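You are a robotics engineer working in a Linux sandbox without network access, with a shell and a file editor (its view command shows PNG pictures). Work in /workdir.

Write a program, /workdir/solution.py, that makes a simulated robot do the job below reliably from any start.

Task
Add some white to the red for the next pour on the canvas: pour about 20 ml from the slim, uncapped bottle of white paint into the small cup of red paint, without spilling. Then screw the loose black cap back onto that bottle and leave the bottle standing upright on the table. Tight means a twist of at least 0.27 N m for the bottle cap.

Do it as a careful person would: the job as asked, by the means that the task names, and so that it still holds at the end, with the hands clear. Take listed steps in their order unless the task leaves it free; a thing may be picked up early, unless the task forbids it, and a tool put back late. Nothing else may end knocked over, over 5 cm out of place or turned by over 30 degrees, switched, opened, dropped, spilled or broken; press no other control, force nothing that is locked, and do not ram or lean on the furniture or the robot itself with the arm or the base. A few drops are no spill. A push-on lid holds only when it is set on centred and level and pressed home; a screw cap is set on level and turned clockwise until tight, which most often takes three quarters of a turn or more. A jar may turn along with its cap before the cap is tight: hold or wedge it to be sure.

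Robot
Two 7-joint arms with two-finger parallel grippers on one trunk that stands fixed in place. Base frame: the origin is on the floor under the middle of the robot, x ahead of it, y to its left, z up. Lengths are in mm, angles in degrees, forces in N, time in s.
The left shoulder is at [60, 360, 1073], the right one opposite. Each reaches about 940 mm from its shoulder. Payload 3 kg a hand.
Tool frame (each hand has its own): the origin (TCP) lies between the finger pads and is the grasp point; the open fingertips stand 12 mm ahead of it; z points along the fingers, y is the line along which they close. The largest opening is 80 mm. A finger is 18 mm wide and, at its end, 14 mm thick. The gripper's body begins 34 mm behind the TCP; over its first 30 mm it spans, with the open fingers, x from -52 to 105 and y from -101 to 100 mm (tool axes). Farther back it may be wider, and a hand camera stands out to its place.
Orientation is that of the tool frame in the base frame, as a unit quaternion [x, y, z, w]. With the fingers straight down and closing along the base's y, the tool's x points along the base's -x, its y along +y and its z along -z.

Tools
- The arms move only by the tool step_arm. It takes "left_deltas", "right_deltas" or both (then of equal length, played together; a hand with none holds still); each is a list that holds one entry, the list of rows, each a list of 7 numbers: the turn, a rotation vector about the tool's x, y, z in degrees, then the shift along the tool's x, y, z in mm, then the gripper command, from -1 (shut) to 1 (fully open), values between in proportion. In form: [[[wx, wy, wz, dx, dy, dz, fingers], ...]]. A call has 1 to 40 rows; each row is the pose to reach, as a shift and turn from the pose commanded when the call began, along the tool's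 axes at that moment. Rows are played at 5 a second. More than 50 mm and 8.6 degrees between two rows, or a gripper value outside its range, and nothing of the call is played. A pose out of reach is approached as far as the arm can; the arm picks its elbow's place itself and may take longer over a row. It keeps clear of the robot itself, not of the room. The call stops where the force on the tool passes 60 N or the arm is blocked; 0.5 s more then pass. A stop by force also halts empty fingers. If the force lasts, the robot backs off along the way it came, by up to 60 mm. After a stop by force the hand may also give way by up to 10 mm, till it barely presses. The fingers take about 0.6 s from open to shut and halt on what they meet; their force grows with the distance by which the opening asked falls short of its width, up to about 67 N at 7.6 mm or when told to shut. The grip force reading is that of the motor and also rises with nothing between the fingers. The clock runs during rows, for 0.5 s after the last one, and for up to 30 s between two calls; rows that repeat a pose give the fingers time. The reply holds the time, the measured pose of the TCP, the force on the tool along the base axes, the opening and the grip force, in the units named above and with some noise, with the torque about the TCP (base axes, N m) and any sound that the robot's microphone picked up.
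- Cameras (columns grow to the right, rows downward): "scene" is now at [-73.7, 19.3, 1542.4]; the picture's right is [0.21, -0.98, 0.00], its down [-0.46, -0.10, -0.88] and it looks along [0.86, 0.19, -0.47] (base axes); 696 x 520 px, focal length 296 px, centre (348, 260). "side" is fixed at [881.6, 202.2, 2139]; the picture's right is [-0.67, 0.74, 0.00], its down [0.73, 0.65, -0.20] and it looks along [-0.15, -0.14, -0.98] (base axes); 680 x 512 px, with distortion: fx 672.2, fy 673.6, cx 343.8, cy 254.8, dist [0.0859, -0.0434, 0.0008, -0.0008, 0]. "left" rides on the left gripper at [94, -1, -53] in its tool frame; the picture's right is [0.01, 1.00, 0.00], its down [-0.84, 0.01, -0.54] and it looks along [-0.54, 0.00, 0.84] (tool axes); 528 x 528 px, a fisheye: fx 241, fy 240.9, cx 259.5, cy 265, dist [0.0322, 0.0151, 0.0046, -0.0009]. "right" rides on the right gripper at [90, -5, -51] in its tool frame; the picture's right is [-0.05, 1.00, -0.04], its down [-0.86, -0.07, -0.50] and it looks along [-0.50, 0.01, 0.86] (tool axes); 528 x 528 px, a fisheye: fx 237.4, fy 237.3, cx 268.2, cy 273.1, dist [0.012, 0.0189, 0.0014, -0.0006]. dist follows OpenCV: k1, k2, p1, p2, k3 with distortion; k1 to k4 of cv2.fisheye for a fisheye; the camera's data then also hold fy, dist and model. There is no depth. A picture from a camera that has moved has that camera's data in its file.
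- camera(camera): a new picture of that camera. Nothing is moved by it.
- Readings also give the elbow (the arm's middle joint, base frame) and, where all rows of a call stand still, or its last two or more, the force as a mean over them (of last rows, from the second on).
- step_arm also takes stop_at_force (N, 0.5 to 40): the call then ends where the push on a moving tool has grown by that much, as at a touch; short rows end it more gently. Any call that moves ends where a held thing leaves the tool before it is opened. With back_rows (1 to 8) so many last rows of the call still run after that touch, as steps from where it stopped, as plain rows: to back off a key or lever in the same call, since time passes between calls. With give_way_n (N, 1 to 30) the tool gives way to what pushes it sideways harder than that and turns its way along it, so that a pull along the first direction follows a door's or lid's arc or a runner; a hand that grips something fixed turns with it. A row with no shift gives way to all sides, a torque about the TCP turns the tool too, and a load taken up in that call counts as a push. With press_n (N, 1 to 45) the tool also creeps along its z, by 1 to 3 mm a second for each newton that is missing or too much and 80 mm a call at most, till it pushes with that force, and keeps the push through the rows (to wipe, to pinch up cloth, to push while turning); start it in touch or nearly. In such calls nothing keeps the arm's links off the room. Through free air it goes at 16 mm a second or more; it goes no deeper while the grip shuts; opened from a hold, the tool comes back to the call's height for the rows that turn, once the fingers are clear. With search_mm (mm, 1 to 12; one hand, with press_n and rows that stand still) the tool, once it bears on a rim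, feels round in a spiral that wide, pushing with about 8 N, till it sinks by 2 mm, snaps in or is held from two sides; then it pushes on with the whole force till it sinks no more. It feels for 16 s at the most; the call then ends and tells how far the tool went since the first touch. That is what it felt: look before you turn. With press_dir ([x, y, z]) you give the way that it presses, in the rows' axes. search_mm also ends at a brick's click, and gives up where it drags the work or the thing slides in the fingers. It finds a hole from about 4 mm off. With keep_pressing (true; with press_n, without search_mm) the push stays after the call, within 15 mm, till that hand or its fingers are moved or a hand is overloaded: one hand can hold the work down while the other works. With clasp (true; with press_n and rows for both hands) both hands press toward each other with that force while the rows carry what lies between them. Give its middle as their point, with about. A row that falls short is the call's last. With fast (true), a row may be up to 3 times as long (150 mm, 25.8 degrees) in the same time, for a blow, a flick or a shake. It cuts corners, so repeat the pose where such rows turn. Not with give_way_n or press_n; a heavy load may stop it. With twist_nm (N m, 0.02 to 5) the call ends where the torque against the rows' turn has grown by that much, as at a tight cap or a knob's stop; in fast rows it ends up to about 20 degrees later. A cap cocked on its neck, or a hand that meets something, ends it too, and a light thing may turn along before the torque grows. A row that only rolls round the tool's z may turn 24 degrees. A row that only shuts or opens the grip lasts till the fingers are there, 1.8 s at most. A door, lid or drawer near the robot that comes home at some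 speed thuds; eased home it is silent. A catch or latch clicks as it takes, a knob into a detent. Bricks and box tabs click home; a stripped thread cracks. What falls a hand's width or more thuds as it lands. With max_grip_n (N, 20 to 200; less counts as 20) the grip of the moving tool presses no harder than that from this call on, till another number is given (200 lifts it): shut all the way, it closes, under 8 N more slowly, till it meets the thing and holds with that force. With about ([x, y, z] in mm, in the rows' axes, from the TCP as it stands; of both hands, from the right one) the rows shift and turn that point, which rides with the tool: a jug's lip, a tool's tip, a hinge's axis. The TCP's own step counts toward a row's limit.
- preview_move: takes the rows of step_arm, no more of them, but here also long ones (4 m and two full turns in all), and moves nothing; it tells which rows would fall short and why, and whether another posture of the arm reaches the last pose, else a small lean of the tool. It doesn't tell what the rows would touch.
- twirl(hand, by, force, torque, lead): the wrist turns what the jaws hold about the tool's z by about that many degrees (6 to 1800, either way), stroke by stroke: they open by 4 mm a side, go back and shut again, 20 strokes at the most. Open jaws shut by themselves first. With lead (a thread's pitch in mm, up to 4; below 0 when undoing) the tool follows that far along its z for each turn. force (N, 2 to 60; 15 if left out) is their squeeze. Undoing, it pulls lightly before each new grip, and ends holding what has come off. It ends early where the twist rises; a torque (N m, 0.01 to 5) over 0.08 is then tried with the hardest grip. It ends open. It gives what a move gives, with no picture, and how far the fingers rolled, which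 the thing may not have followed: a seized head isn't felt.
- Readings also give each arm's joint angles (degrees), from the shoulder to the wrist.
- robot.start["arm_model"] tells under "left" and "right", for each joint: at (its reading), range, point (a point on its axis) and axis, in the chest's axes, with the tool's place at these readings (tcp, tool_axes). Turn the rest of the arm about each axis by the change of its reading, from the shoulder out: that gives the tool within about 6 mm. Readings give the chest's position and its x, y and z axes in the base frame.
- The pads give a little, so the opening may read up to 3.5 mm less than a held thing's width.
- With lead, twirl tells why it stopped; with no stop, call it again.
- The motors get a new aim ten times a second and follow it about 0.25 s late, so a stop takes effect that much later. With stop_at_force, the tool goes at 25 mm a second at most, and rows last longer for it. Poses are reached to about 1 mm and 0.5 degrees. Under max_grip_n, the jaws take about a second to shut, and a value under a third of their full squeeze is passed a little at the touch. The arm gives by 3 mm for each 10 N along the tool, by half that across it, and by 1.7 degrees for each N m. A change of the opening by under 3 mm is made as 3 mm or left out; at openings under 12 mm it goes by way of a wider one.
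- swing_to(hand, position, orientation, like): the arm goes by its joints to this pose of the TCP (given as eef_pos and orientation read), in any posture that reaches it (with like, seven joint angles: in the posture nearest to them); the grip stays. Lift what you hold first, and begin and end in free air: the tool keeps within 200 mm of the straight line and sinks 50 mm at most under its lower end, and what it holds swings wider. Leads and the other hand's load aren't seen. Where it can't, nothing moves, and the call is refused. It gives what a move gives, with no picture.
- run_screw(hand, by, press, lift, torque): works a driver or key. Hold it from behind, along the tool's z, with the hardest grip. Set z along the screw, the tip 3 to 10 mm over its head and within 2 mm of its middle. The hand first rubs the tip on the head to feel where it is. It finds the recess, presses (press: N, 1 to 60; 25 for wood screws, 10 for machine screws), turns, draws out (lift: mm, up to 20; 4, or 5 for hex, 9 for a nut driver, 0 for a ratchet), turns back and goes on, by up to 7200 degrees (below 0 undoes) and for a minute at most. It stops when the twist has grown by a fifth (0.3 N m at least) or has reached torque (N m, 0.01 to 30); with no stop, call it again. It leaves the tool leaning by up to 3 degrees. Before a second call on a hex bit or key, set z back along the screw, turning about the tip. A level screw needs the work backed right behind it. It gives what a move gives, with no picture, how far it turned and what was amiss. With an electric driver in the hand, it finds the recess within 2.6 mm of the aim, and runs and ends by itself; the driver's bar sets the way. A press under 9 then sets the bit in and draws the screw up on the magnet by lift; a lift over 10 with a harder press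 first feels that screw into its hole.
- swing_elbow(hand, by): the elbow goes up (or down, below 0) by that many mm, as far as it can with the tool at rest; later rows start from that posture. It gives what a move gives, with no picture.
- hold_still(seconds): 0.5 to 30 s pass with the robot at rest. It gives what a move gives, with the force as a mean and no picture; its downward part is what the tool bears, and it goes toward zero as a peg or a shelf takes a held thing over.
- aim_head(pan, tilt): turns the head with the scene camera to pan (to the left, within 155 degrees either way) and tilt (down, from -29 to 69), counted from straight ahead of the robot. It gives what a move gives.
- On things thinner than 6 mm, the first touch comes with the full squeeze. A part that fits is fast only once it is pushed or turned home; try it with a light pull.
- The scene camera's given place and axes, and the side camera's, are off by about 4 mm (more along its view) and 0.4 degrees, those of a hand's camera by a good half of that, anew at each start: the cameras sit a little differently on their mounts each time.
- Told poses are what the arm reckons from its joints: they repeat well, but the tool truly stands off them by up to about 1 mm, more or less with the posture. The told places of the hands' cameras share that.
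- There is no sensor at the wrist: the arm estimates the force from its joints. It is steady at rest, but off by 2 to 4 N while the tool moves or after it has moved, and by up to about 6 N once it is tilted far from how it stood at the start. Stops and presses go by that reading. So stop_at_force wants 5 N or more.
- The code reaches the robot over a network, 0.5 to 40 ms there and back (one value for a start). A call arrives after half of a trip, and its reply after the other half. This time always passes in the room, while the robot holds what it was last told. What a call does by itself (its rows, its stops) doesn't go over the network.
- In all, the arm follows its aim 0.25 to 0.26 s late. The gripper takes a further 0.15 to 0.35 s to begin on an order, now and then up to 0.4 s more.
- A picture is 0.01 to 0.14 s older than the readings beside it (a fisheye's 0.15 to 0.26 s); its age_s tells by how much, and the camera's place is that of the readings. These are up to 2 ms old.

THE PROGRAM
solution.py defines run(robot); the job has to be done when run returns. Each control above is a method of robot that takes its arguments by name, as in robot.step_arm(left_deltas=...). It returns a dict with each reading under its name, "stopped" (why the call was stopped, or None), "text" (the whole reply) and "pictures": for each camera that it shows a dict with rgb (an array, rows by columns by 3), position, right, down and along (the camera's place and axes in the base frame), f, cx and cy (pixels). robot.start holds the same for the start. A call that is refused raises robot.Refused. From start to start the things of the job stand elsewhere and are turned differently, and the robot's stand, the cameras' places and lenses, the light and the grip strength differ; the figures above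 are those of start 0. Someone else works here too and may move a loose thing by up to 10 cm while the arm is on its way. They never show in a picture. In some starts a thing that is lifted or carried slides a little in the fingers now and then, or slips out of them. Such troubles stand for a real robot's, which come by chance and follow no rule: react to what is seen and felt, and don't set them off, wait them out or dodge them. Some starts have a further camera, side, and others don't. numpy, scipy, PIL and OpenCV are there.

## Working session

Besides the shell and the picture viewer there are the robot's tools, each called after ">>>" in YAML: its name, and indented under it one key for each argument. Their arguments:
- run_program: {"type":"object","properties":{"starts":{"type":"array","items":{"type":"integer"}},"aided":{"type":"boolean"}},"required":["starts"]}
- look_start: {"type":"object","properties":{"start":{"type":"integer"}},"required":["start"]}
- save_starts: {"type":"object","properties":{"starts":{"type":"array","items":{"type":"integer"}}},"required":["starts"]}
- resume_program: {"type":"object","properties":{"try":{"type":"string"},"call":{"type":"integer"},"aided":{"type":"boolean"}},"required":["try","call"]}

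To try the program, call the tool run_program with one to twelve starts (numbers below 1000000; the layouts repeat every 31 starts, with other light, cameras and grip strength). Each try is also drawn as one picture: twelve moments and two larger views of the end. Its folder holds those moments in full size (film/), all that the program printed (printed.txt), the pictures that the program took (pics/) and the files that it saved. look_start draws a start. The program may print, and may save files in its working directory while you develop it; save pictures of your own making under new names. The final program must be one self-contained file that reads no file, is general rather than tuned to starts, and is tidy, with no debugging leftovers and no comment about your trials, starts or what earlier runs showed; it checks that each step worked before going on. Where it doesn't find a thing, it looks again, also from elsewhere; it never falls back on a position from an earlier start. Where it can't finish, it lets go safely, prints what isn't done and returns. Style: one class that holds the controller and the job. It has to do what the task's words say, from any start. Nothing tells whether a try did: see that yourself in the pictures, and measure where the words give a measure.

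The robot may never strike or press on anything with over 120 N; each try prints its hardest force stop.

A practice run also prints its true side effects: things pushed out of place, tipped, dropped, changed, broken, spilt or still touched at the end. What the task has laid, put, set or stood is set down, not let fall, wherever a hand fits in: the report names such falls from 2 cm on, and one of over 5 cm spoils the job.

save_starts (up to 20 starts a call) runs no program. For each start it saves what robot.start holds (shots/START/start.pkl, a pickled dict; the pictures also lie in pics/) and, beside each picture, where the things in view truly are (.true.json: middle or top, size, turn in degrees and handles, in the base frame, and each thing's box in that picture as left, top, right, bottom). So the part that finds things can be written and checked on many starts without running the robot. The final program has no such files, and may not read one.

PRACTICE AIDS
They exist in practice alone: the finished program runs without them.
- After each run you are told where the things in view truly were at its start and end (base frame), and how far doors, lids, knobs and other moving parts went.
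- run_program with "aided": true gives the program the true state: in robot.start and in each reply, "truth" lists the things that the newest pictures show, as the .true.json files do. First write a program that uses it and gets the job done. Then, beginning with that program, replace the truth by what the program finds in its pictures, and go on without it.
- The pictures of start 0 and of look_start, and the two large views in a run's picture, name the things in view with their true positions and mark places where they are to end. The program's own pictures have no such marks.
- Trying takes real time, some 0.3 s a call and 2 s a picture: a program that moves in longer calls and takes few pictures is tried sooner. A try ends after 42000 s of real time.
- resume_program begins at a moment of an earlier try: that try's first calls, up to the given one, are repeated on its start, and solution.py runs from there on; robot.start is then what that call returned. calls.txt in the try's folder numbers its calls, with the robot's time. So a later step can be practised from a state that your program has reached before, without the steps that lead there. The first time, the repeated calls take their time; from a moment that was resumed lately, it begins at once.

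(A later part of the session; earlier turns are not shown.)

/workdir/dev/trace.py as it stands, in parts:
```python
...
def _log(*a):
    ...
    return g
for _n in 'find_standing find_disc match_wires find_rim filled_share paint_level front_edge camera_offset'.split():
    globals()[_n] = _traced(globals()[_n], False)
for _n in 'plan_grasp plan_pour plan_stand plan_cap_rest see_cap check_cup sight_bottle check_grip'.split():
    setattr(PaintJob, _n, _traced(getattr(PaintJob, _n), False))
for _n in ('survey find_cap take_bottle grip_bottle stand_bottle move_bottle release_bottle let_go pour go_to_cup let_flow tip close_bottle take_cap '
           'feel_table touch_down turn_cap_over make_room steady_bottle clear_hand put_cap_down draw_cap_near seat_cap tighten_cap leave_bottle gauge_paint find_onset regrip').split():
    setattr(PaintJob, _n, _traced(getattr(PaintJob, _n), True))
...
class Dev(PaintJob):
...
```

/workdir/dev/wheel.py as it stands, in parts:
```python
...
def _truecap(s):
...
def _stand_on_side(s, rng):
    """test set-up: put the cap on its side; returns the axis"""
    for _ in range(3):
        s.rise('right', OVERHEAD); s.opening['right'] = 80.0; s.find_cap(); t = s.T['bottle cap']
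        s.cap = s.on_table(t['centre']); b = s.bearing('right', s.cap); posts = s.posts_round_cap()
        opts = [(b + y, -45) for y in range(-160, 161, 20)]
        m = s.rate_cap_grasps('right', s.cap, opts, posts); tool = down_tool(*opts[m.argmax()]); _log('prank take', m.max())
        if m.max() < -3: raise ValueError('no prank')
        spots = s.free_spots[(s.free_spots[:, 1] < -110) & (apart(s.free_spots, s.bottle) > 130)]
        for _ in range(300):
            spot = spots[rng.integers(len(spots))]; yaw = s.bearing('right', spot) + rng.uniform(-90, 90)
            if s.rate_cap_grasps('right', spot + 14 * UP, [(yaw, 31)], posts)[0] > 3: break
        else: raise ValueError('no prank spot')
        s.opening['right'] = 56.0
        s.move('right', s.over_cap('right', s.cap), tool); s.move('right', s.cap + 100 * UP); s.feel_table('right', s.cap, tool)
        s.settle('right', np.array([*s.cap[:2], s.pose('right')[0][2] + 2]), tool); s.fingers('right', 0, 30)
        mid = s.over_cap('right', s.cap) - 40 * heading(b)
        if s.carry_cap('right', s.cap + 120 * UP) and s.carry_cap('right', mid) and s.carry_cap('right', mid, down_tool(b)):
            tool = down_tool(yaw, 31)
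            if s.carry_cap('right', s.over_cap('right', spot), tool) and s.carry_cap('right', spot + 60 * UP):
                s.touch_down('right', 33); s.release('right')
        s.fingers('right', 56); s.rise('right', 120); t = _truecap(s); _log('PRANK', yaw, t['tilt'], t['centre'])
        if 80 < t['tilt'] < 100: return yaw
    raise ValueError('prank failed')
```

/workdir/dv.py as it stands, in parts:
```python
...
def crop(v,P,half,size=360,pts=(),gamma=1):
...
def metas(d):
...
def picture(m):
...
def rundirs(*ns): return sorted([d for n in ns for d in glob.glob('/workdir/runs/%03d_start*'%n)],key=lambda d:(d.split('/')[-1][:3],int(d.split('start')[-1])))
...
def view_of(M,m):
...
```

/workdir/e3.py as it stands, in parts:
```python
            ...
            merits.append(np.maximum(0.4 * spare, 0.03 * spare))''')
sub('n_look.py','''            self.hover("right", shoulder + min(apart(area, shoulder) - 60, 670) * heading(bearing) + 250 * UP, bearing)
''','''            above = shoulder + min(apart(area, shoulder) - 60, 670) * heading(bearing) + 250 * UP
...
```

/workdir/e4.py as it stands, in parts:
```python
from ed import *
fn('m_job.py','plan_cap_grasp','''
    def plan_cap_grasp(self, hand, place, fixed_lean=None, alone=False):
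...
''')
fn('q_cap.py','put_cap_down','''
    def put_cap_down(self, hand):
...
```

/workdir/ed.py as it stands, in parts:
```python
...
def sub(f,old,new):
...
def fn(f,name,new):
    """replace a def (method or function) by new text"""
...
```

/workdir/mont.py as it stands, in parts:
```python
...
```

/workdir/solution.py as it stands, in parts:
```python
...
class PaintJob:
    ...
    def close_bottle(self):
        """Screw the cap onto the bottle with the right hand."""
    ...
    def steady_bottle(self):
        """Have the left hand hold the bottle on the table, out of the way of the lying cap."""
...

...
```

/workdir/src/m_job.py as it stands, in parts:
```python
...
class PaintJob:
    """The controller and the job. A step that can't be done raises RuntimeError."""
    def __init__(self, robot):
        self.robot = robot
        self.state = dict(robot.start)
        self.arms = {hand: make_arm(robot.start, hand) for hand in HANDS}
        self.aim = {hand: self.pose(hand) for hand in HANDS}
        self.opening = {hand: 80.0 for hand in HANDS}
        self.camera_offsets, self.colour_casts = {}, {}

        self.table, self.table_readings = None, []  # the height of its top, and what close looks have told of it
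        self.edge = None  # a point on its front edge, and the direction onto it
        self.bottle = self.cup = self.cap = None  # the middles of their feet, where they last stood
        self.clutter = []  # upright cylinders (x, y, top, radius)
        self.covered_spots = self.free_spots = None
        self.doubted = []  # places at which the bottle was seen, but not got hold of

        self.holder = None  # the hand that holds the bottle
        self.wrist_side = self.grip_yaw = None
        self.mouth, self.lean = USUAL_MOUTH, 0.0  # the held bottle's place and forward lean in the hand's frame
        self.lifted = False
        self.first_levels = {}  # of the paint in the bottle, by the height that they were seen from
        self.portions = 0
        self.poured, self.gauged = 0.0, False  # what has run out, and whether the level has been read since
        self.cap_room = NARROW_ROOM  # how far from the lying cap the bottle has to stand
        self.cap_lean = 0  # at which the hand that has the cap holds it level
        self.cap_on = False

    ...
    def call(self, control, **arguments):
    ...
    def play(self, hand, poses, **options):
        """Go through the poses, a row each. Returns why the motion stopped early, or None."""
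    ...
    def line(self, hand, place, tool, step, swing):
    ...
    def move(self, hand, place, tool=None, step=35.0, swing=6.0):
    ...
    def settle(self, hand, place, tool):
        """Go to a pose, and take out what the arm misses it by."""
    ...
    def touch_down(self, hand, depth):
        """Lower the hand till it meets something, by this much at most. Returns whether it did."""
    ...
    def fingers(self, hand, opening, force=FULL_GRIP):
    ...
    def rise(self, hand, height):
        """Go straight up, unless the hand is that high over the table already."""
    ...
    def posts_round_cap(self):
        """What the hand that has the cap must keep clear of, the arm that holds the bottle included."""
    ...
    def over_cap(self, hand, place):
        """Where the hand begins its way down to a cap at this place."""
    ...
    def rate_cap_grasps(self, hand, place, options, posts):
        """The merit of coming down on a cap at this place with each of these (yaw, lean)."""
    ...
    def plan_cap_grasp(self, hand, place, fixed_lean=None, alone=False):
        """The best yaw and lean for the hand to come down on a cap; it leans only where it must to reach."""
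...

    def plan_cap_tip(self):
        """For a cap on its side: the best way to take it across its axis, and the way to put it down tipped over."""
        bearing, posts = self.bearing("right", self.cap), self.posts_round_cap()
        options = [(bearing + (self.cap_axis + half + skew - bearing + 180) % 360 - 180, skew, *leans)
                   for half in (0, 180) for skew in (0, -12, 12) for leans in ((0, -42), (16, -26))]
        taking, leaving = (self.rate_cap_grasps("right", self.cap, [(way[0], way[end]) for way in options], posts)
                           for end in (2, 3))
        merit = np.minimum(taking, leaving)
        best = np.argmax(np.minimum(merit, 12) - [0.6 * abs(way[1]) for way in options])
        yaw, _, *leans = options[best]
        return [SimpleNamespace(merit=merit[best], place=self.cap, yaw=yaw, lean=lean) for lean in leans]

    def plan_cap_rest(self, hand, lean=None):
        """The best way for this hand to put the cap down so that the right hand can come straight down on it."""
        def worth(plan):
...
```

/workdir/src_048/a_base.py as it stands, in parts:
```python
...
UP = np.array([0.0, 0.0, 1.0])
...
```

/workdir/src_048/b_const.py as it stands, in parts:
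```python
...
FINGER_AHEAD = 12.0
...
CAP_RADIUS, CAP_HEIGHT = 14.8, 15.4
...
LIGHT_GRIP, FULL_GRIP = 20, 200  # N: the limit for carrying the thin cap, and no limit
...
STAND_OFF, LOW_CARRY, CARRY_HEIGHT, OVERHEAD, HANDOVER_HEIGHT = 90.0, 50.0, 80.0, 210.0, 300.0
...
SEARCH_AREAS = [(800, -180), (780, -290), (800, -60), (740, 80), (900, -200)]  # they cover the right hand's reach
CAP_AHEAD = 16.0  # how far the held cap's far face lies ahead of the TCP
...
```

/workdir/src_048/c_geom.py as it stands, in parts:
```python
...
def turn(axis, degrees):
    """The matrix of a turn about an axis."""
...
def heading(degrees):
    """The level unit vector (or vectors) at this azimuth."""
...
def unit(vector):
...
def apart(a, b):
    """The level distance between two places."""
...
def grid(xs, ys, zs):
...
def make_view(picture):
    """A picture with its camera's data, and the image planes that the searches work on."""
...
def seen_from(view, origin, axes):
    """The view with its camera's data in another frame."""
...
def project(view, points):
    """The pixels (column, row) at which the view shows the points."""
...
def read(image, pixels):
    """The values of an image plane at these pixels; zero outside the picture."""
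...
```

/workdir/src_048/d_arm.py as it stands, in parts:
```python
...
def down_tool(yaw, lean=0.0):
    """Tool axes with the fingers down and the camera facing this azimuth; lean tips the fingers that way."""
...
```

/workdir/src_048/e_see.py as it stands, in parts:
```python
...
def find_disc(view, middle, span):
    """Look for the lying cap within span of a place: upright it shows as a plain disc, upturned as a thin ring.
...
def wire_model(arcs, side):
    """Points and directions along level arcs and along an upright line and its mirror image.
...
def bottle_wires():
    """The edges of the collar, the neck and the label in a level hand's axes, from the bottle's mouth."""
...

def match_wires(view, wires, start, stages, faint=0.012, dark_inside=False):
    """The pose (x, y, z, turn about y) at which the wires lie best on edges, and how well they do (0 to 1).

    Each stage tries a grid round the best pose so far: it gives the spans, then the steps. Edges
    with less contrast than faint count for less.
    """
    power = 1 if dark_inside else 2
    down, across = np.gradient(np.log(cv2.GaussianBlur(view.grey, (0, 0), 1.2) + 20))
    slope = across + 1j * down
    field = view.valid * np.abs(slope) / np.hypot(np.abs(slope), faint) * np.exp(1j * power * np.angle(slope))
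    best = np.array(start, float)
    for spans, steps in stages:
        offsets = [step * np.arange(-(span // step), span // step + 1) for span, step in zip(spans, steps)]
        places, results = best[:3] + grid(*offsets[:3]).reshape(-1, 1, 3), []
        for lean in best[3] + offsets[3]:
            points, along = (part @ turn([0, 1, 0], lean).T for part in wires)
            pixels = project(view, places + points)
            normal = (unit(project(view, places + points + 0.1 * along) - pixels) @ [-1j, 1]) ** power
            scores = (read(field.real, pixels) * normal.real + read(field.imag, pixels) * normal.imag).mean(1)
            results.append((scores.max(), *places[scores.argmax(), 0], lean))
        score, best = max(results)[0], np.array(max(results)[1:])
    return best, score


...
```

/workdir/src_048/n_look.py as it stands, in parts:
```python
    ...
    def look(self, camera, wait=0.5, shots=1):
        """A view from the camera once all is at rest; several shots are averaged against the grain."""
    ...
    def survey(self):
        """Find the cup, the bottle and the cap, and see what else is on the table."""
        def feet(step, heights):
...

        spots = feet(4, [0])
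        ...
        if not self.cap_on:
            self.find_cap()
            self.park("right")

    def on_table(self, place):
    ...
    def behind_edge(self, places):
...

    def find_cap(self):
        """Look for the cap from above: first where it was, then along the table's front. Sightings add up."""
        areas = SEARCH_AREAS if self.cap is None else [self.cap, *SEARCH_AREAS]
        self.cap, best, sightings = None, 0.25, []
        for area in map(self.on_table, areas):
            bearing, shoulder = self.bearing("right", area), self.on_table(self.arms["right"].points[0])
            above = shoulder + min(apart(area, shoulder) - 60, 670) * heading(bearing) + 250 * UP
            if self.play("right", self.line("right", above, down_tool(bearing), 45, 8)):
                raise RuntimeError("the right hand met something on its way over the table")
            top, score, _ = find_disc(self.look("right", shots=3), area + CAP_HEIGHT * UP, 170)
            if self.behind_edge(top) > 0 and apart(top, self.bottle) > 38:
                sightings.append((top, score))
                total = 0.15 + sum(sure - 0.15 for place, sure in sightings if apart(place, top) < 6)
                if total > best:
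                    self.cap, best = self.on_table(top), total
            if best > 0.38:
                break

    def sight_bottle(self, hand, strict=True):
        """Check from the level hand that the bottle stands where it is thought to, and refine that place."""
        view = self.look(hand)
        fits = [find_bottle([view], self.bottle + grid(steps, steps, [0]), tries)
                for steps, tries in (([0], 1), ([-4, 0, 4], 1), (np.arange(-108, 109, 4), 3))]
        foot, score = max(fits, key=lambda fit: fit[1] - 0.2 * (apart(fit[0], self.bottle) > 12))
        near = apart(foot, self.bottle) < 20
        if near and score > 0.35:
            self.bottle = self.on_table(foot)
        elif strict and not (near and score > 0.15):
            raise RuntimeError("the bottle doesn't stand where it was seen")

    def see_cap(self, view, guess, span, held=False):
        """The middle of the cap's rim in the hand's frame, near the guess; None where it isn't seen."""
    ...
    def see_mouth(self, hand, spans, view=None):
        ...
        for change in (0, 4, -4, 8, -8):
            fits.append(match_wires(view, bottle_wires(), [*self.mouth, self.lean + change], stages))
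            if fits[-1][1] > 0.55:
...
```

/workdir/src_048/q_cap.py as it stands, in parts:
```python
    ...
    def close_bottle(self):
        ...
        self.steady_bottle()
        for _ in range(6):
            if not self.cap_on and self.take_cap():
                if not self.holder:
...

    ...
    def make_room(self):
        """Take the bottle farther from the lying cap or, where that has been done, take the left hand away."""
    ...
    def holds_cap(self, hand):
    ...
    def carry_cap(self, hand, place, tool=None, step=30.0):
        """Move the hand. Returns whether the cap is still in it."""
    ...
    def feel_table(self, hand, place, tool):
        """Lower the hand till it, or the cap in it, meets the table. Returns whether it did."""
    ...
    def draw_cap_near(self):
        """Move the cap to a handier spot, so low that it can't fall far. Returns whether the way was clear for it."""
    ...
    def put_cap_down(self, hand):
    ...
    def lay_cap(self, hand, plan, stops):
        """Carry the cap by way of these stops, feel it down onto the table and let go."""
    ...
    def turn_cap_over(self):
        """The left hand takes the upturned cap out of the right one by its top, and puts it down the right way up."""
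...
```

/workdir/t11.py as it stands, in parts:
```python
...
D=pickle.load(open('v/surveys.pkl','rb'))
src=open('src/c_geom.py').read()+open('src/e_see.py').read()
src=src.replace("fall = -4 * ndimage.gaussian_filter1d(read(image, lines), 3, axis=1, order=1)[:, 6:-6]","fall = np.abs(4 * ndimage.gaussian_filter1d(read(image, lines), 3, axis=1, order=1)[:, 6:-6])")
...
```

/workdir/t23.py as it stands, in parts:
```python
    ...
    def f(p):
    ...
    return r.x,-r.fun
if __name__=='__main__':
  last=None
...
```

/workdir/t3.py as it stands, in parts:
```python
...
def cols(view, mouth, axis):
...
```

>>> run_program:
  starts: [3001,3002,3003,3004,3005,3006,3008,3009]
  aided: true

```text
start 3001: the program ran to its end; ended at 288 s after 254 calls; force stops 0; side effects: bottle white is still touched; picture: runs/050_start3001/film.png
truly, at the start (base frame, mm): white paint bottle middle [875.0, 30.0, 883.0], turned 160.0 degrees; red paint cup middle [726.0, 195.0, 833.0], turned -147.0 degrees; bottle cap middle [833.0, -131.0, 815.0], turned -108.0 degrees; scale tare button middle [960.0, -144.0, 826.0], slid to -0.0 (shut 0.0, open 2.0)
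truly, at the end (base frame, mm): white paint bottle middle [738.0, 73.0, 884.0], turned 178.0 degrees; red paint cup middle [726.0, 195.0, 833.0], turned -147.0 degrees; bottle cap middle [785.0, -120.0, 822.0], turned -156.0 degrees; green-tipped stir stick middle [978.0, 152.0, 855.0], turned 137.0 degrees; green paint cup middle [995.0, 135.0, 833.0], turned -65.0 degrees; scale tare button middle [960.0, -144.0, 826.0], slid to -0.0 (shut 0.0, open 2.0); scale middle [1055.0, -106.0, 816.0], turned -101.0 degrees; sponge middle [1003.0, -310.0, 823.0]; blue-tipped stir stick middle [1132.0, 120.0, 852.0], turned -144.0 degrees; blue paint cup middle [1150.0, 132.0, 833.0], turned -40.0 degrees
truly, parts that move: scale tare button slides from 0 (shut) to 2 (open) mm: -0 at the start, -0 to -0 on the way, -0 at the end; orange pot lid turns from 0 (shut) to 130 (open) degrees: -0 at the start, -0 to -0 on the way, -0 at the end; spray bottle trigger turns from 0 (shut) to 20 (open) degrees: -0 at the start, -0 to -0 on the way, -0 at the end
14, in _collect
    raise ValueError('end')
ValueError: end

start 3002: the program ran to its end; ended at 162 s after 120 calls; force stops 0; side effects: bottle white is still touched; picture: runs/050_start3002/film.png
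truly, at the start (base frame, mm): white paint bottle middle [781.0, -7.0, 883.0], turned 107.0 degrees; red paint cup middle [789.0, 237.0, 833.0], turned -116.0 degrees
truly, at the end (base frame, mm): 
truly, parts that move: scale tare button slides from 0 (shut) to 2 (open) mm: -0 at the start, -0 to -0 on the way, -0 at the end; spray bottle trigger turns from 0 (shut) to 20 (open) degrees: -0 at the start, -0 to -0 on the way, -0 at the end; orange pot lid turns from 0 (shut) to 130 (open) degrees: -0 at the start, -0 to -0 on the way, -0 at the end
  raise ValueError('prank failed')
ValueError: prank failed

start 3003: the program ran to its end; ended at 185 s after 126 calls; force stops 0; side effects: bottle white is still touched; picture: runs/050_start3003/film.png
truly, at the start (base frame, mm): white paint bottle middle [778.0, -66.0, 872.0], turned 60.0 degrees; red paint cup middle [769.0, 34.0, 821.0], turned 58.0 degrees; bottle cap middle [786.0, -261.0, 803.0], turned -90.0 degrees
truly, at the end (base frame, mm): 
truly, parts that move: scale tare button slides from 0 (shut) to 2 (open) mm: -0 at the start, -0 to -0 on the way, -0 at the end; spray bottle trigger turns from 0 (shut) to 20 (open) degrees: -0 at the start, -0 to -0 on the way, -0 at the end; orange pot lid turns from 0 (shut) to 130 (open) degrees: -0 at the start, -0 to -0 on the way, -0 at the end
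  raise ValueError('prank failed')
ValueError: prank failed

start 3004: the program ran to its end; ended at 344 s after 285 calls; force stops 0; side effects: bottle white is still touched; picture: runs/050_start3004/film.png
truly, at the start (base frame, mm): white paint bottle middle [727.0, 5.0, 874.0], turned -138.0 degrees; red paint cup middle [742.0, 262.0, 824.0], turned -64.0 degrees; bottle cap middle [830.0, -172.0, 806.0], turned -119.0 degrees
truly, at the end (base frame, mm): white paint bottle middle [740.0, 32.0, 874.0], turned -131.0 degrees; red paint cup middle [742.0, 262.0, 824.0], turned -64.0 degrees; bottle cap middle [754.0, -226.0, 806.0], turned -120.0 degrees; scale tare button middle [962.0, -147.0, 817.0], slid to -0.0 (shut 0.0, open 2.0); green-tipped stir stick middle [1027.0, 139.0, 846.0], turned 139.0 degrees; green paint cup middle [1045.0, 124.0, 824.0], turned -63.0 degrees; scale middle [1054.0, -101.0, 807.0], turned -96.0 degrees; sponge middle [1054.0, -385.0, 814.0]; blue-tipped stir stick middle [1119.0, 77.0, 843.0], turned -141.0 degrees; blue paint cup middle [1135.0, 91.0, 824.0], turned -37.0 degrees
truly, parts that move: scale tare button slides from 0 (shut) to 2 (open) mm: -0 at the start, -0 to -0 on the way, -0 at the end; spray bottle trigger turns from 0 (shut) to 20 (open) degrees: -0 at the start, -0 to -0 on the way, -0 at the end
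14, in _collect
    raise ValueError('end')
ValueError: end

start 3005: the program ran to its end; ended at 242 s after 197 calls; force stops 0; side effects: bottle white is still touched; picture: runs/050_start3005/film.png
truly, at the start (base frame, mm): white paint bottle middle [757.0, 57.0, 873.0], turned -149.0 degrees; red paint cup middle [753.0, 226.0, 823.0], turned 149.0 degrees; bottle cap middle [839.0, -141.0, 804.0], turned -56.0 degrees
truly, at the end (base frame, mm): white paint bottle middle [755.0, 107.0, 873.0], turned -126.0 degrees; red paint cup middle [753.0, 226.0, 823.0], turned 149.0 degrees; green paint cup middle [953.0, 150.0, 823.0], turned -124.0 degrees; green-tipped stir stick middle [958.0, 173.0, 844.0], turned 78.0 degrees; bottle cap middle [769.0, -195.0, 811.0], turned 118.0 degrees; blue-tipped stir stick middle [1056.0, 70.0, 842.0], turned -178.0 degrees; scale tare button middle [945.0, -135.0, 815.0], slid to -0.0 (shut 0.0, open 2.0); blue paint cup middle [1078.0, 71.0, 823.0], turned -74.0 degrees; scale middle [1046.0, -118.0, 805.0], turned -113.0 degrees; sponge middle [1006.0, -321.0, 813.0]
truly, parts that move: scale tare button slides from 0 (shut) to 2 (open) mm: -0 at the start, -0 to -0 on the way, -0 at the end; spray bottle trigger turns from 0 (shut) to 20 (open) degrees: -0 at the start, -0 to -0 on the way, -0 at the end
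14, in _collect
    raise ValueError('end')
ValueError: end

start 3006: the program ran to its end; ended at 138 s after 96 calls; force stops 0; side effects: bottle white is still touched; picture: runs/050_start3006/film.png
truly, at the start (base frame, mm): white paint bottle middle [790.0, -106.0, 878.0], turned -137.0 degrees; red paint cup middle [785.0, 93.0, 828.0], turned -154.0 degrees; bottle cap middle [797.0, -187.0, 810.0], turned -78.0 degrees
truly, at the end (base frame, mm): 
truly, parts that move: scale tare button slides from 0 (shut) to 2 (open) mm: -0 at the start, -0 to -0 on the way, -0 at the end; orange pot lid turns from 0 (shut) to 130 (open) degrees: -0 at the start, -0 to -0 on the way, -0 at the end; spray bottle trigger turns from 0 (shut) to 20 (open) degrees: -0 at the start, -0 to -0 on the way, -0 at the end
  raise ValueError('prank failed')
ValueError: prank failed

start 3008: the program ran to its end; ended at 330 s after 286 calls; force stops 0; side effects: bottle white is still touched; picture: runs/050_start3008/film.png
truly, at the start (base frame, mm): white paint bottle middle [742.0, -72.0, 885.0], turned -102.0 degrees; red paint cup middle [704.0, 222.0, 835.0], turned 44.0 degrees; bottle cap middle [755.0, -220.0, 816.0], turned -73.0 degrees
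truly, at the end (base frame, mm): white paint bottle middle [711.0, 44.0, 885.0], turned -93.0 degrees; red paint cup middle [704.0, 222.0, 835.0], turned 44.0 degrees; bottle cap middle [709.0, -266.0, 816.0], turned 52.0 degrees; scale tare button middle [890.0, -234.0, 827.0], slid to -0.0 (shut 0.0, open 2.0); green-tipped stir stick middle [931.0, 43.0, 856.0], turned 110.0 degrees; green paint cup middle [939.0, 21.0, 835.0], turned -92.0 degrees; sponge middle [913.0, -386.0, 825.0]; scale middle [990.0, -252.0, 817.0], turned -133.0 degrees; blue-tipped stir stick middle [1022.0, -37.0, 854.0], turned -173.0 degrees; blue paint cup middle [1044.0, -34.0, 835.0], turned -69.0 degrees
truly, parts that move: scale tare button slides from 0 (shut) to 2 (open) mm: -0 at the start, -0 to -0 on the way, -0 at the end; spray bottle trigger turns from 0 (shut) to 20 (open) degrees: -0 at the start, -0 to -0 on the way, -0 at the end; orange pot lid turns from 0 (shut) to 130 (open) degrees: -0 at the start, -0 to -0 on the way, -0 at the end
14, in _collect
    raise ValueError('end')
ValueError: end

start 3009: the program ran to its end; ended at 284 s after 262 calls; force stops 0; side effects: bottle white is still touched; picture: runs/050_start3009/film.png
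truly, at the start (base frame, mm): white paint bottle middle [828.0, 34.0, 879.0], turned 110.0 degrees; red paint cup middle [752.0, 157.0, 829.0], turned -95.0 degrees; bottle cap middle [745.0, -256.0, 811.0], turned -66.0 degrees
truly, at the end (base frame, mm): white paint bottle middle [711.0, 16.0, 879.0], turned 85.0 degrees; red paint cup middle [752.0, 157.0, 829.0], turned -95.0 degrees; green-tipped stir stick middle [935.0, -32.0, 851.0], turned 124.0 degrees; green paint cup middle [948.0, -52.0, 829.0], turned -78.0 degrees; bottle cap middle [856.0, -192.0, 811.0], turned -102.0 degrees; scale tare button middle [885.0, -324.0, 822.0], slid to -0.0 (shut 0.0, open 2.0); blue-tipped stir stick middle [1029.0, 0.0, 848.0], turned -142.0 degrees; blue paint cup middle [1046.0, 14.0, 829.0], turned -38.0 degrees; sponge middle [883.0, -444.0, 819.0]; scale middle [980.0, -285.0, 812.0], turned -101.0 degrees; yellow-tipped stir stick middle [1143.0, -42.0, 852.0], turned 84.0 degrees; yellow paint cup middle [1141.0, -67.0, 829.0], turned -144.0 degrees; spray bottle trigger middle [1112.0, -428.0, 970.0], turned to -0.0 degrees (shut 0.0, open 20.0)
truly, parts that move: scale tare button slides from 0 (shut) to 2 (open) mm: -0 at the start, -0 to -0 on the way, -0 at the end; spray bottle trigger turns from 0 (shut) to 20 (open) degrees: -0 at the start, -0 to -0 on the way, -0 at the end; orange pot lid turns from 0 (shut) to 130 (open) degrees: -0 at the start, -0 to -0 on the way, -0 at the end
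Setback in screwing the cap on: the bottle has slid in the fingers
14, in _collect
    raise ValueError('end')
ValueError: end
```

```bash
cd /workdir && cp solution_048.py solution.py; for s in 3001 3002 3003 3004 3005 3006 3008 3009; do echo == $s; W=110 ./lg 50 $s "prank|PRANK|TIP|gap|AFTER|held thing" | head -16; done
```

```text
== 3001
53 59.5 prank take 25
74 102.4 PRANK -39.29 180 (797 -160 815)
80 107.7 prank take 25
100 149.2 PRANK 11.71 90 (818 -225 822)
131 167.6 TIP {merit=24.86 place=[818 -225 806.4] yaw=179.71 lean=0} {merit=24.86 place=[818 -225 806.4] yaw=1
147 189.4 gap 31.50
161 210.7 AFTER 0 90 (755 -210 822)
192 230 TIP {merit=17.98 place=[755 -210 806.4] yaw=99.57 lean=16} {merit=17.98 place=[755 -210 806.4] yaw=99.
209 249.6 gap 31.50
223 268.3 AFTER 1 90 (785 -120 822)
254 288.2 TIP {merit=-3.13 place=[785 -120 806.4] yaw=-86.52 lean=0} {merit=-3.13 place=[785 -120 806.4] yaw=-
== 3002
66 70.3 prank take 25
80 101.2      step_arm ['heard: thud', 'stopped in row 10 (right hand): the held thing left the tool; the comm
83 103.5 PRANK 42.36 0 (817 -281 815)
88 106.7 prank take 25
101 130.6 PRANK 51.03 0 (817 -281 815)
107 138 prank take 25
120 161.6 PRANK 27.99 0 (817 -281 815)
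    raise ValueError('prank failed')
ValueError: prank failed
== 3003
51 57.9 prank take 25
72 102.3 PRANK 78.45 180 (760 -258 803)
78 108 prank take 25
100 152.6 PRANK 50.09 180 (760 -258 803)
111 160.4 prank take 25
126 184.5 PRANK 39.32 180 (760 -258 803)
    raise ValueError('prank failed')
ValueError: prank failed
== 3004
53 59.9 prank take 25
74 103.7 PRANK 95.53 180 (833 -160 806)
85 111.7 prank take 25
106 154.7 PRANK -34.02 90 (774 -198 813)
137 174.7 TIP {merit=14.83 place=[774 -198 797.6] yaw=145.98 lean=0} {merit=14.83 place=[774 -198 797.6] yaw=1
155 197.9 gap 29.90
169 223.3 AFTER 0 90 (800 -165 813)
200 242.5 TIP {merit=11.13 place=[800 -165 797.6] yaw=159.64 lean=0} {merit=11.13 place=[800 -165 797.6] yaw=1
216 264.7 gap 29.90
229 286.5 AFTER 1 90 (755 -210 813)
260 309.9 TIP {merit=13.94 place=[755 -210 797.6] yaw=-90.54 lean=0} {merit=13.94 place=[755 -210 797.6] yaw=-
274 329 gap 29.90
285 343.8 AFTER 2 0 (754 -226 806)
== 3005
51 60.3 prank take 25
74 105.3 PRANK 56.16 180 (776 -261 804)
80 110.5 prank take 25
103 157.1 PRANK -51.60 90 (817 -228 811)
134 177.6 TIP {merit=25 place=[817 -228 798.7] yaw=128.40 lean=0} {merit=25 place=[817 -228 798.7] yaw=128.40 
153 200.6 gap 30
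166 222.8 AFTER 0 90 (769 -195 811)
197 241.4 TIP {merit=-159 place=[769 -195 798.7] yaw=29.15 lean=0} {merit=-159 place=[769 -195 798.7] yaw=29.1
== 3006
53 60.7 prank take 25
61 80.4      step_arm ['heard: thud', 'stopped in row 6 (right hand): the held thing left the tool; the comman
64 82.8 PRANK 30.51 0 (797 -187 810)
69 88.4 prank take 25
80 109.9 PRANK -31.75 0 (797 -187 810)
86 117.2 prank take 25
96 138.1 PRANK 80.96 0 (797 -187 810)
    raise ValueError('prank failed')
ValueError: prank failed
== 3008
53 59.3 prank take 25
76 103.3 PRANK -27.43 180 (760 -209 816)
82 108.4 prank take 25
104 152.3 PRANK -50.68 90 (785 -198 823)
135 171.4 TIP {merit=21.48 place=[785 -198 808.6] yaw=-50.68 lean=16} {merit=21.48 place=[785 -198 808.6] yaw=
151 190.2 gap 29.90
167 214.1 AFTER 0 90 (816 -135 824)
198 234.4 TIP {merit=-1.36 place=[816 -135 808.6] yaw=-96.34 lean=0} {merit=-1.36 place=[816 -135 808.6] yaw=-
211 252.1 gap 32
227 273.8 AFTER 1 90 (710 -254 824)
258 294 TIP {merit=25 place=[710 -254 808.6] yaw=-78.69 lean=0} {merit=25 place=[710 -254 808.6] yaw=-78.69 le
275 314 gap 31.70
286 329.7 AFTER 2 0 (709 -266 816)
== 3009
106 127.4 prank take 25
120 156.5      step_arm ['heard: thud', 'stopped in row 7 (right hand): the held thing left the tool; the comm
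123 158.8 PRANK 37.44 90 (703 -229 818)
153 175.9 TIP {merit=22.65 place=[703 -229 803.4] yaw=37.44 lean=16} {merit=22.65 place=[703 -229 803.4] yaw=3
166 191.3 gap 28.60
181 211.6 AFTER 0 89 (813 -225 818)
212 232.6 TIP {merit=25 place=[813 -225 803.4] yaw=173.61 lean=0} {merit=25 place=[813 -225 803.4] yaw=173.61 
225 254.5 gap 15.70
231 264.3 AFTER 1 0 (856 -192 811)
```

```bash
cd /workdir && cat > wh.py <<'E'
from dv import *
def group(vs):
    out=[]
    for v in vs:
        if out and np.linalg.norm(out[-1][0].place-v.place)<2: out[-1].append(v)
        else: out.append([v])
    return [SimpleNamespace(**{**vars(g[0]),'grey':np.mean([x.grey for x in g],0),'rgb':np.mean([x.rgb for x in g],0)}) for g in out]
def raw(d,lo,hi):
    fs=sorted((f[:-4] for f in glob.glob(d+'/pics/*_right.png')),key=lambda f:int(f.split('/')[-1].split('_')[0]))
    return group([make_view(picture({'file':f})) for f in fs if lo<=int(f.split('/')[-1].split('_')[0])<=hi])
def load():
    S=[]
    for d in rundirs(50):
        if not os.path.exists(d+'/wheel.pkl'): continue
        M=metas(d)
        for k,r in enumerate(pickle.load(open(d+'/wheel.pkl','rb'))):
            S.append(SimpleNamespace(name=d[-4:]+'.%d'%k,far=group([view_of(M,m) for m in M[r['n0']:r['n1']]]),near=group([view_of(M,m) for m in M[r['n1']:r['n2']]]),axis=r['axis'],centre=np.array(r['centre'],float),table=r['table'],bottle=M[r['n0']]['job']['bottle']))
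    S.append(SimpleNamespace(name='1041',far=raw('runs/048_start1041',186,215),near=[],axis=0,centre=np.array([696,-327,815.]),table=799.7,bottle=np.array([723,1,800.])))
    S.append(SimpleNamespace(name='1027',far=raw('runs/041_start1027',175,204),near=[],axis=0,centre=np.array([800,-200,818.]),table=803.5,bottle=np.array([787,182,800.])))
    for s in S[-2:]:
        for v in s.far: v.valid=cv2.erode(S[0].far[0].valid,np.ones((21,21)))
    return S
if __name__=='__main__':
    S=load(); pickle.dump(S,open('wheelset.pkl','wb')); cols=[]
    for s in S[:13]:
        ims=[crop(v,s.centre,40*240/np.linalg.norm(v.place-s.centre),108,gamma=.6) for v in s.far[:4]+s.near]
        ims+=[ims[0]*0]*(6-len(ims)); cv2.putText(ims[0],s.name,(3,12),0,.4,(0,255,255),1); cols.append(np.vstack(ims))
    cv2.imwrite('wheels_50.png',np.hstack(cols))
E
python wh.py
```

```text
(no output)
```

View /workdir/wheels_50.png

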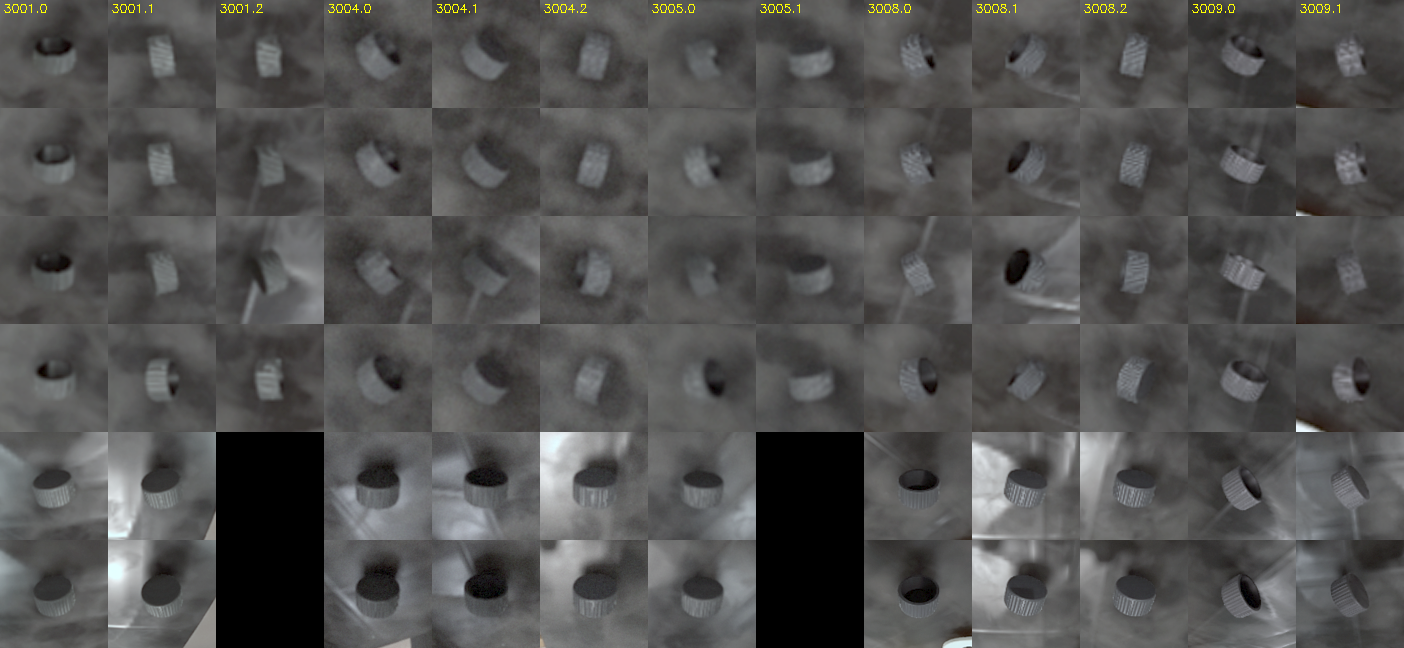

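```bash
cd /workdir && python - <<'E'
from ed import *
fn('e_see.py','match_wires','''
def match_wires(views, wires, start, stages, faint=0.012, dark_inside=False):
    """The pose (x, y, z, turn about y) at which the wires lie best on edges, and how well they do (0 to 1).

    Each stage tries a grid round the best pose so far: it gives the spans, then the steps. Edges
    with less contrast than faint count for less.
    """
    def edges(view):
        down, across = np.gradient(np.log(cv2.GaussianBlur(view.grey, (0, 0), 1.2) + 20))
        slope = across + 1j * down
        return view.valid * np.abs(slope) / np.hypot(np.abs(slope), faint) * np.exp(1j * power * np.angle(slope))

    def agreement(view, field, points, along):
        pixels = project(view, points)
        normal = (unit(project(view, points + 0.1 * along) - pixels) @ [-1j, 1]) ** power
        return (read(field.real, pixels) * normal.real + read(field.imag, pixels) * normal.imag).mean(1)

    power, best = 1 if dark_inside else 2, np.array(start, float)
    sights = [(view, edges(view)) for view in views]
    for spans, steps in stages:
        offsets = [step * np.arange(-(span // step), span // step + 1) for span, step in zip(spans, steps)]
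        places, results = best[:3] + grid(*offsets[:3]).reshape(-1, 1, 3), []
        for lean in best[3] + offsets[3]:
            points, along = (part @ turn([0, 1, 0], lean).T for part in wires)
            scores = np.mean([agreement(*sight, places + points, along) for sight in sights], 0)
            results.append((scores.max(), *places[scores.argmax(), 0], lean))
        score, best = max(results)[0], np.array(max(results)[1:])
    return best, score


def find_wheel(views, cells, allowed):
    """Look for the cap standing on its side like a wheel: its upper half shows as a band lighter than the table.

    cells is a millimetre grid on the table. Returns the place under the cap, the azimuth of its axis, and how
    well it shows (0 to 1).
    """
    image = np.median([np.log(read(view.grey, project(view, cells + 1.8 * CAP_RADIUS * UP)) + 10) for view in views], 0)
    dark = ndimage.maximum_filter(image, 37) < np.median(image[allowed]) + 0.9
    blobs = cv2.GaussianBlur(image, (0, 0), 5) - cv2.GaussianBlur(image, (0, 0), 9)
    peaks = (blobs == ndimage.maximum_filter(blobs, 15)) & dark & allowed
    points, along = wire_model([(CAP_RADIUS, -CAP_HEIGHT / 2, -60, 60, 9), (CAP_RADIUS, CAP_HEIGHT / 2, 60, -60, 9)],
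                               (3, CAP_RADIUS, -5, 5, 5))
    wires, frame = [part @ turn(UP, 90).T for part in (points, along)], turn([1, 0, 0], 90)
    stages = [((6, 0, 6, 90), (2, 1, 2, 15)), ((1.5, 3, 1.5, 10), (0.5, 1.5, 0.5, 2.5))]
    found = None, None, 0.0
    for place in cells[peaks][np.argsort(-blobs[peaks])[:10]]:
        around = [seen_from(view, place + CAP_RADIUS * UP, frame) for view in views]
        pose, score = match_wires(around, wires, [0, 0, 0, 0], stages, faint=0.02, dark_inside=True)
        if score > found[2]:
            found = place + [pose[0], -pose[2], 0], pose[3] - 90, score
    return found
''')
sub('n_look.py','match_wires(view, wires,','match_wires([view], wires,')
sub('n_look.py','match_wires(view, bottle_wires()','match_wires([view], bottle_wires()')
E
cat > wh2.py <<'E'
from dv import *
import time
for s in pickle.load(open('wheelset.pkl','rb')):
    cells=grid(np.arange(600,980),np.arange(-440,200),[s.table])[:,:,0]; ok=(apart(cells,s.bottle)>40)&(cells[...,0]>670); t=time.time()
    p,a,sc=find_wheel(s.far,cells,ok); t=time.time()-t
    p2,a2,sc2=find_wheel(s.far,cells,ok&(apart(cells,s.centre)>30))
    ds=[find_disc(v,np.array([*s.centre[:2],s.table+CAP_HEIGHT]),20)[1] for v in s.far+s.near]
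    print(s.name,(p-s.centre)[:2],'da %.0f'%((a-s.axis+90)%180-90),'%.2f | other %.2f'%(sc,sc2),p2[:2],'t%.1f'%t,np.array(ds))
E
python wh2.py
```

```text
3001.0 [3.  0.5] da 1 0.74 | other 0.54 [ 949.5 -330.5] t2.2 [-0.   -0.   -0.   -0.   -0.   -0.    0.05 -0.  ]
3001.1 [ 0.5 -0.5] da 8 0.88 | other 0.57 [ 957.5 -335.5] t2.2 [-0.   -0.   -0.   -0.    0.03 -0.    0.03  0.18]
3001.2 [4.  0.5] da 10 0.72 | other 0.58 [ 957.  -335.5] t2.0 [-0. -0. -0. -0. -0. -0.]
3004.0 [0.5 0. ] da -1 0.77 | other 0.42 [ 986.5 -359.5] t2.1 [-0.    0.   -0.   -0.    0.   -0.    0.08  0.07]
3004.1 [0.5 0. ] da 5 0.70 | other 0.45 [ 726.  -337.5] t2.1 [ 0.09  0.06  0.   -0.   -0.   -0.   -0.    0.03]
3004.2 [ 2.  -0.5] da 1 0.85 | other 0.42 [733.5 -85.5] t2.1 [-0.   -0.   -0.   -0.   -0.   -0.    0.03  0.05]
3005.0 [1.5 1. ] da -3 0.72 | other 0.51 [ 955.5 -348. ] t2.4 [-0.   -0.   -0.   -0.   -0.   -0.    0.01 -0.  ]
3005.1 [3. 1.] da 1 0.87 | other 0.52 [ 959.5 -346. ] t2.2 [-0.    0.03  0.01 -0.   -0.    0.1 ]
3008.0 [2.5 1. ] da 1 0.75 | other 0.51 [ 878.5 -338.5] t2.1 [-0.   -0.   -0.   -0.    0.14 -0.    0.06  0.1 ]
3008.1 [-0.5  1.5] da 3 0.68 | other 0.51 [ 878.5 -338.5] t2.2 [-0.    0.05  0.04 -0.   -0.   -0.   -0.    0.03]
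3008.2 [0.5 0.5] da -14 0.89 | other 0.49 [ 878.5 -339.5] t2.1 [-0. -0. -0. -0. -0. -0. -0. -0.]
3009.0 [2.  0.5] da -55 0.90 | other 0.48 [ 876.5 -404.5] t2.2 [ 0.07 -0.    0.   -0.    0.08 -0.    0.07 -0.  ]
3009.1 [1.5 1. ] da -56 0.80 | other 0.51 [961.  -63.5] t2.0 [-0.   -0.   -0.   -0.    0.03 -0.   -0.   -0.  ]
1041 [5.  1.5] da 55 0.80 | other 0.40 [ 736.  -101.5] t2.0 [ 0.12 -0.    0.02 -0.   -0.   -0.  ]
1027 [-90.5 166.5] da 18 0.53 | other 0.53 [709.5 -33.5] t2.0 [-0.   -0.   -0.    0.02  0.02 -0.  ]
```

```bash
cd /workdir && python - <<'E'
from ed import *
sub('e_see.py','((1.5, 3, 1.5, 10), (0.5, 1.5, 0.5, 2.5))','((1.5, 0, 1.5, 10), (0.5, 1, 0.5, 2.5))')
sub('m_job.py','((0, -42), (16, -26))','((0, -42), (16, -26), (21, -16))')
sub('m_job.py','''        self.cap_lean = 0  #''','''        self.cap_axis = None  # its azimuth, where the cap stands on its side
        self.cap_lean = 0  #''')
fn('n_look.py','find_cap','''
    def find_cap(self):
        """Look for the cap from above: first where it was, then along the table's front.

        Sightings add up. Where it isn't clearly seen lying flat, it is looked for on its side in all the views.
        """
        areas = SEARCH_AREAS if self.cap is None else [self.cap, *SEARCH_AREAS]
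        self.cap, self.cap_axis, best, sightings, views = None, None, 0.25, [], []
        for area in map(self.on_table, areas):
            bearing, shoulder = self.bearing("right", area), self.on_table(self.arms["right"].points[0])
            above = shoulder + min(apart(area, shoulder) - 60, 670) * heading(bearing) + 250 * UP
            if self.play("right", self.line("right", above, down_tool(bearing), 45, 8)):
                raise RuntimeError("the right hand met something on its way over the table")
            views.append(self.look("right", shots=3))
            top, score, _ = find_disc(views[-1], area + CAP_HEIGHT * UP, 170)
            if self.may_hold_cap(top):
                sightings.append((top, score))
                total = 0.15 + sum(sure - 0.15 for place, sure in sightings if apart(place, top) < 6)
                if total > best:
                    self.cap, best = self.on_table(top), total
            if best > 0.38:
                return
        cells = grid(np.arange(580, 930), np.arange(-460, 200), [self.table])[:, :, 0]
        place, axis, score = find_wheel(views, cells, self.may_hold_cap(cells))
        if score > 0.62:
            self.cap, self.cap_axis = place, axis

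    def may_hold_cap(self, places):
        """Whether these places are on the table and beside the bottle."""
        return (self.behind_edge(places) > 0) & (apart(places, self.bottle) > 38)
''')
s=open('src/n_look.py').read().replace('may_hold_cap','on_open_table'); open('src/n_look.py','w').write(s)
fn('q_cap.py','take_cap','''
    def come_over_cap(self, plan):
        self.move("right", self.over_cap("right", self.cap), down_tool(plan.yaw, plan.lean))
        self.move("right", self.cap + 120 * UP)

    def pinch_cap(self, plan):
        """Feel for the table round the cap, and shut the right hand lightly on it. Returns whether it has it."""
        tool, self.cap_lean, self.opening["right"] = down_tool(plan.yaw, plan.lean), plan.lean, 56.0
        if self.feel_table("right", self.cap, tool):
            self.settle("right", np.array([*self.cap[:2], self.pose("right")[0][2] + CAP_AHEAD - FINGER_AHEAD]), tool)
            self.fingers("right", 0, LIGHT_GRIP)
        return self.holds_cap("right")

    def take_cap(self):
        """Pick up the cap. Returns whether the right hand holds it by its top, fingers straight down.

        A cap that lies too far off, on its side or upturned is instead put right for the next call.
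        """
        self.rise("right", OVERHEAD)
        self.opening["right"] = 80.0
        self.find_cap()
        if self.cap is None:
            raise RuntimeError("the cap isn't to be seen")
        plan = self.plan_cap_grasp("right", self.cap) if self.cap_axis is None else self.plan_cap_tip()
        if plan.merit < -3:
            self.make_room()
            return False
        self.come_over_cap(plan)
        if self.cap_axis is not None:
            self.tip_cap_over(plan)
            return False
        top, score, upturned = find_disc(self.look("right", shots=2), self.cap + CAP_HEIGHT * UP, 15)
        if score < 0.25:
            return False
        self.cap = self.on_table(top)
        if self.pinch_cap(plan) and plan.lean and self.draw_cap_near():
            return False
        if not (self.holds_cap("right") and self.carry_cap("right", self.cap + 120 * UP, step=15)
                and self.carry_cap("right", self.over_cap("right", self.cap))):
            self.fingers("right", 56)
            return False
        if plan.lean:
            self.put_cap_down("right")
        elif upturned:
            self.turn_cap_over()
        return not (plan.lean or upturned)

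    def tip_cap_over(self, plan):
        """Tip the cap that stands on its side so far that it settles on one of its faces."""
        if self.pinch_cap(plan):
            self.lay_cap("right", plan.tipped, [])
        self.fingers("right", 56)
''')
sub('q_cap.py','''    def come_over_cap(self, plan):
        self.move("right", self.over_cap("right", self.cap), down_tool(plan.yaw, plan.lean))
        self.move("right", self.cap + 120 * UP)

''','')
sub('q_cap.py','''        self.come_over_cap(plan)
''','''        self.move("right", self.over_cap("right", self.cap), down_tool(plan.yaw, plan.lean))
        self.move("right", self.cap + 120 * UP)
''')
fn('m_job.py','plan_cap_tip','''
    def plan_cap_tip(self):
        """For a cap on its side: the best way to take it across its axis, with the way to put it down tipped over."""
        bearing, posts = self.bearing("right", self.cap), self.posts_round_cap()
        options = [(bearing + (self.cap_axis + half + skew - bearing + 180) % 360 - 180, skew, *leans)
                   for half in (0, 180) for skew in (0, -12, 12) for leans in ((0, -42), (16, -26), (21, -16))]
        taking, leaving = (self.rate_cap_grasps("right", self.cap, [(way[0], way[end]) for way in options], posts)
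                           for end in (2, 3))
        merit = np.minimum(taking, leaving)
        best = np.argmax(np.where(merit > 0, np.minimum(merit, 12) - [abs(way[1]) for way in options], merit - 100))
        yaw, _, lean, last_lean = options[best]
        return SimpleNamespace(merit=merit[best], yaw=yaw, lean=lean,
                               tipped=SimpleNamespace(place=self.cap, yaw=yaw, lean=last_lean))
''')
sub('q_cap.py','for _ in range(6):\n            if not self.cap_on','for _ in range(8):\n            if not self.cap_on')
E
python wh2.py | cut -c1-50; python - <<'E'
from dv import *
st=pickle.load(open('shots/0/start.pkl','rb'))
j=PaintJob(SimpleNamespace(start=st)); j.table=800.; j.bottle=j.cup=np.array([800,400,800.])
for d in (600,650,690,720,750,780,810):
    j.cap=np.array([60,-360,800.])+d*heading(12); row=[]
    for a in range(-90,90,12):
        j.cap_axis=12+a; p=j.plan_cap_tip(); row.append('%4d/%-4d'%(max(p.merit,-99),p.yaw-12))
    print(d,''.join(row))
E
```

```text
3001.0 [3.  0.5] da 1 0.74 | other 0.54 [ 949.5 -3
3001.1 [ 0.5 -0.5] da 8 0.88 | other 0.55 [ 955.5 
3001.2 [3. 0.] da 10 0.72 | other 0.56 [ 955.  -33
3004.0 [1. 0.] da -1 0.76 | other 0.40 [732.5 -86.
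3004.1 [1.5 0.5] da 5 0.70 | other 0.44 [ 725.  -3
3004.2 [ 1.5 -0.5] da -2 0.84 | other 0.39 [732.  
3005.0 [1.  1.5] da -3 0.71 | other 0.50 [ 954. -3
3005.1 [1.5 0.5] da 1 0.86 | other 0.52 [ 958.5 -3
3008.0 [2.5 1. ] da 1 0.75 | other 0.49 [ 877. -33
3008.1 [-1.5  1. ] da 3 0.68 | other 0.48 [ 877.  
3008.2 [0. 1.] da -14 0.89 | other 0.46 [ 877.  -3
3009.0 [1.  0.5] da -55 0.90 | other 0.48 [ 876.5 
3009.1 [1.5 1. ] da -56 0.80 | other 0.49 [965.  -
1041 [4.5 2. ] da 55 0.70 | other 0.39 [ 735.5 -10
1027 [-91.5 164.5] da 12 0.52 | other 0.52 [708.5 
600   25/-90   25/-78   25/-66   25/-54   25/-42   25/-30   25/-18   25/-6    25/6     25/18    25/30    25/42    25/54    25/66    25/78  
650   25/-90   25/-78   25/-66   25/-54   25/-42   21/-30   25/-18   25/-6    25/6     25/18    21/30    25/42    25/54    25/66    25/78  
690   25/-90   25/-78   25/-66   20/-54   25/-42   25/-30   25/-18   22/-6    22/6     25/18    25/30    25/42    20/54    25/66    25/78  
720   25/-90   25/-78   15/-66   25/-54   15/-42   25/-30   25/-18   25/-6    25/6     25/18    25/30    15/42    25/54    15/66    25/78  
750   25/-90   13/-78   18/-66   25/-54   15/-41   25/150   25/162   18/174   18/174    0/30    15/42    15/42    25/54    18/66    13/78  
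780   12/-90   18/-78   25/114   25/126   25/138   25/150   25/162   24/174   24/174  -99/18   -99/30   -99/42    -2/-114  18/78    18/78  
810  -99/-90  -99/-78  -99/-66  -99/-54  -99/-42  -99/-30  -99/-18  -99/-6   -99/6    -99/18   -99/30   -99/42   -99/54   -99/66   -99/78  
```

```bash
cd /workdir && python - <<'E'
from ed import *
sub('m_job.py','''        bearing, posts = self.bearing("right", self.cap), self.posts_round_cap()
        options = [(bearing + (self.cap_axis + half + skew - bearing + 180) % 360 - 180, skew, *leans)
''','''        posts = self.posts_round_cap()
        options = [((self.cap_axis + half + skew + 185) % 360 - 185, skew, *leans)
''')
s=open('dev/wheel.py').read()
s=s.replace("""s.find_cap(); t = s.T['bottle cap']
        s.cap = s.on_table(t['centre']); b""","""s.find_cap()
        if s.cap_axis is not None: return s.cap_axis
        b""").replace("spot + 14 * UP, [(yaw, 31)]","spot + 5 * UP, [(yaw, 24)]").replace("down_tool(yaw, 31)","down_tool(yaw, 24)").replace("s.touch_down('right', 33)","s.touch_down('right', 44)")
s=s.replace("t = _truecap(s); _log('PRANK', yaw, t['tilt'], t['centre'])\n        if 80 < t['tilt'] < 100","s.T.pop('bottle cap', 0); s.look('right'); t = s.T.get('bottle cap', dict(tilt=-1, centre=None)); _log('PRANK', yaw, t['tilt'], t['centre'])\n        if 80 < t['tilt'] < 100")
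open('dev/wheel.py','w').write(s)
E
cat > dev/wheel_run.py <<'E'

_done = []
def _close(s):
    if not _done:
        rng = np.random.default_rng(int(abs(s.robot.start['right_eef_pos'][0]) * 10))
        s.steady_bottle(); _done.append(1)
        try: _stand_on_side(s, rng)
        except ValueError as e: print('harness:', e)
    PaintJob.close_bottle(s)
Dev.close_bottle = _close
E
sed -i "s/draw_cap_near seat_cap/draw_cap_near tip_cap_over seat_cap/; s/find_standing find_disc/find_standing find_wheel find_disc/; s/plan_cap_rest see_cap/plan_cap_rest plan_cap_tip see_cap/" dev/trace.py
cat src/*.py | awk 'length>120'; cat src/*.py dev/trace.py dev/wheel.py dev/wheel_run.py > solution.py; python -c "import solution"
```

```text
(no output)
```

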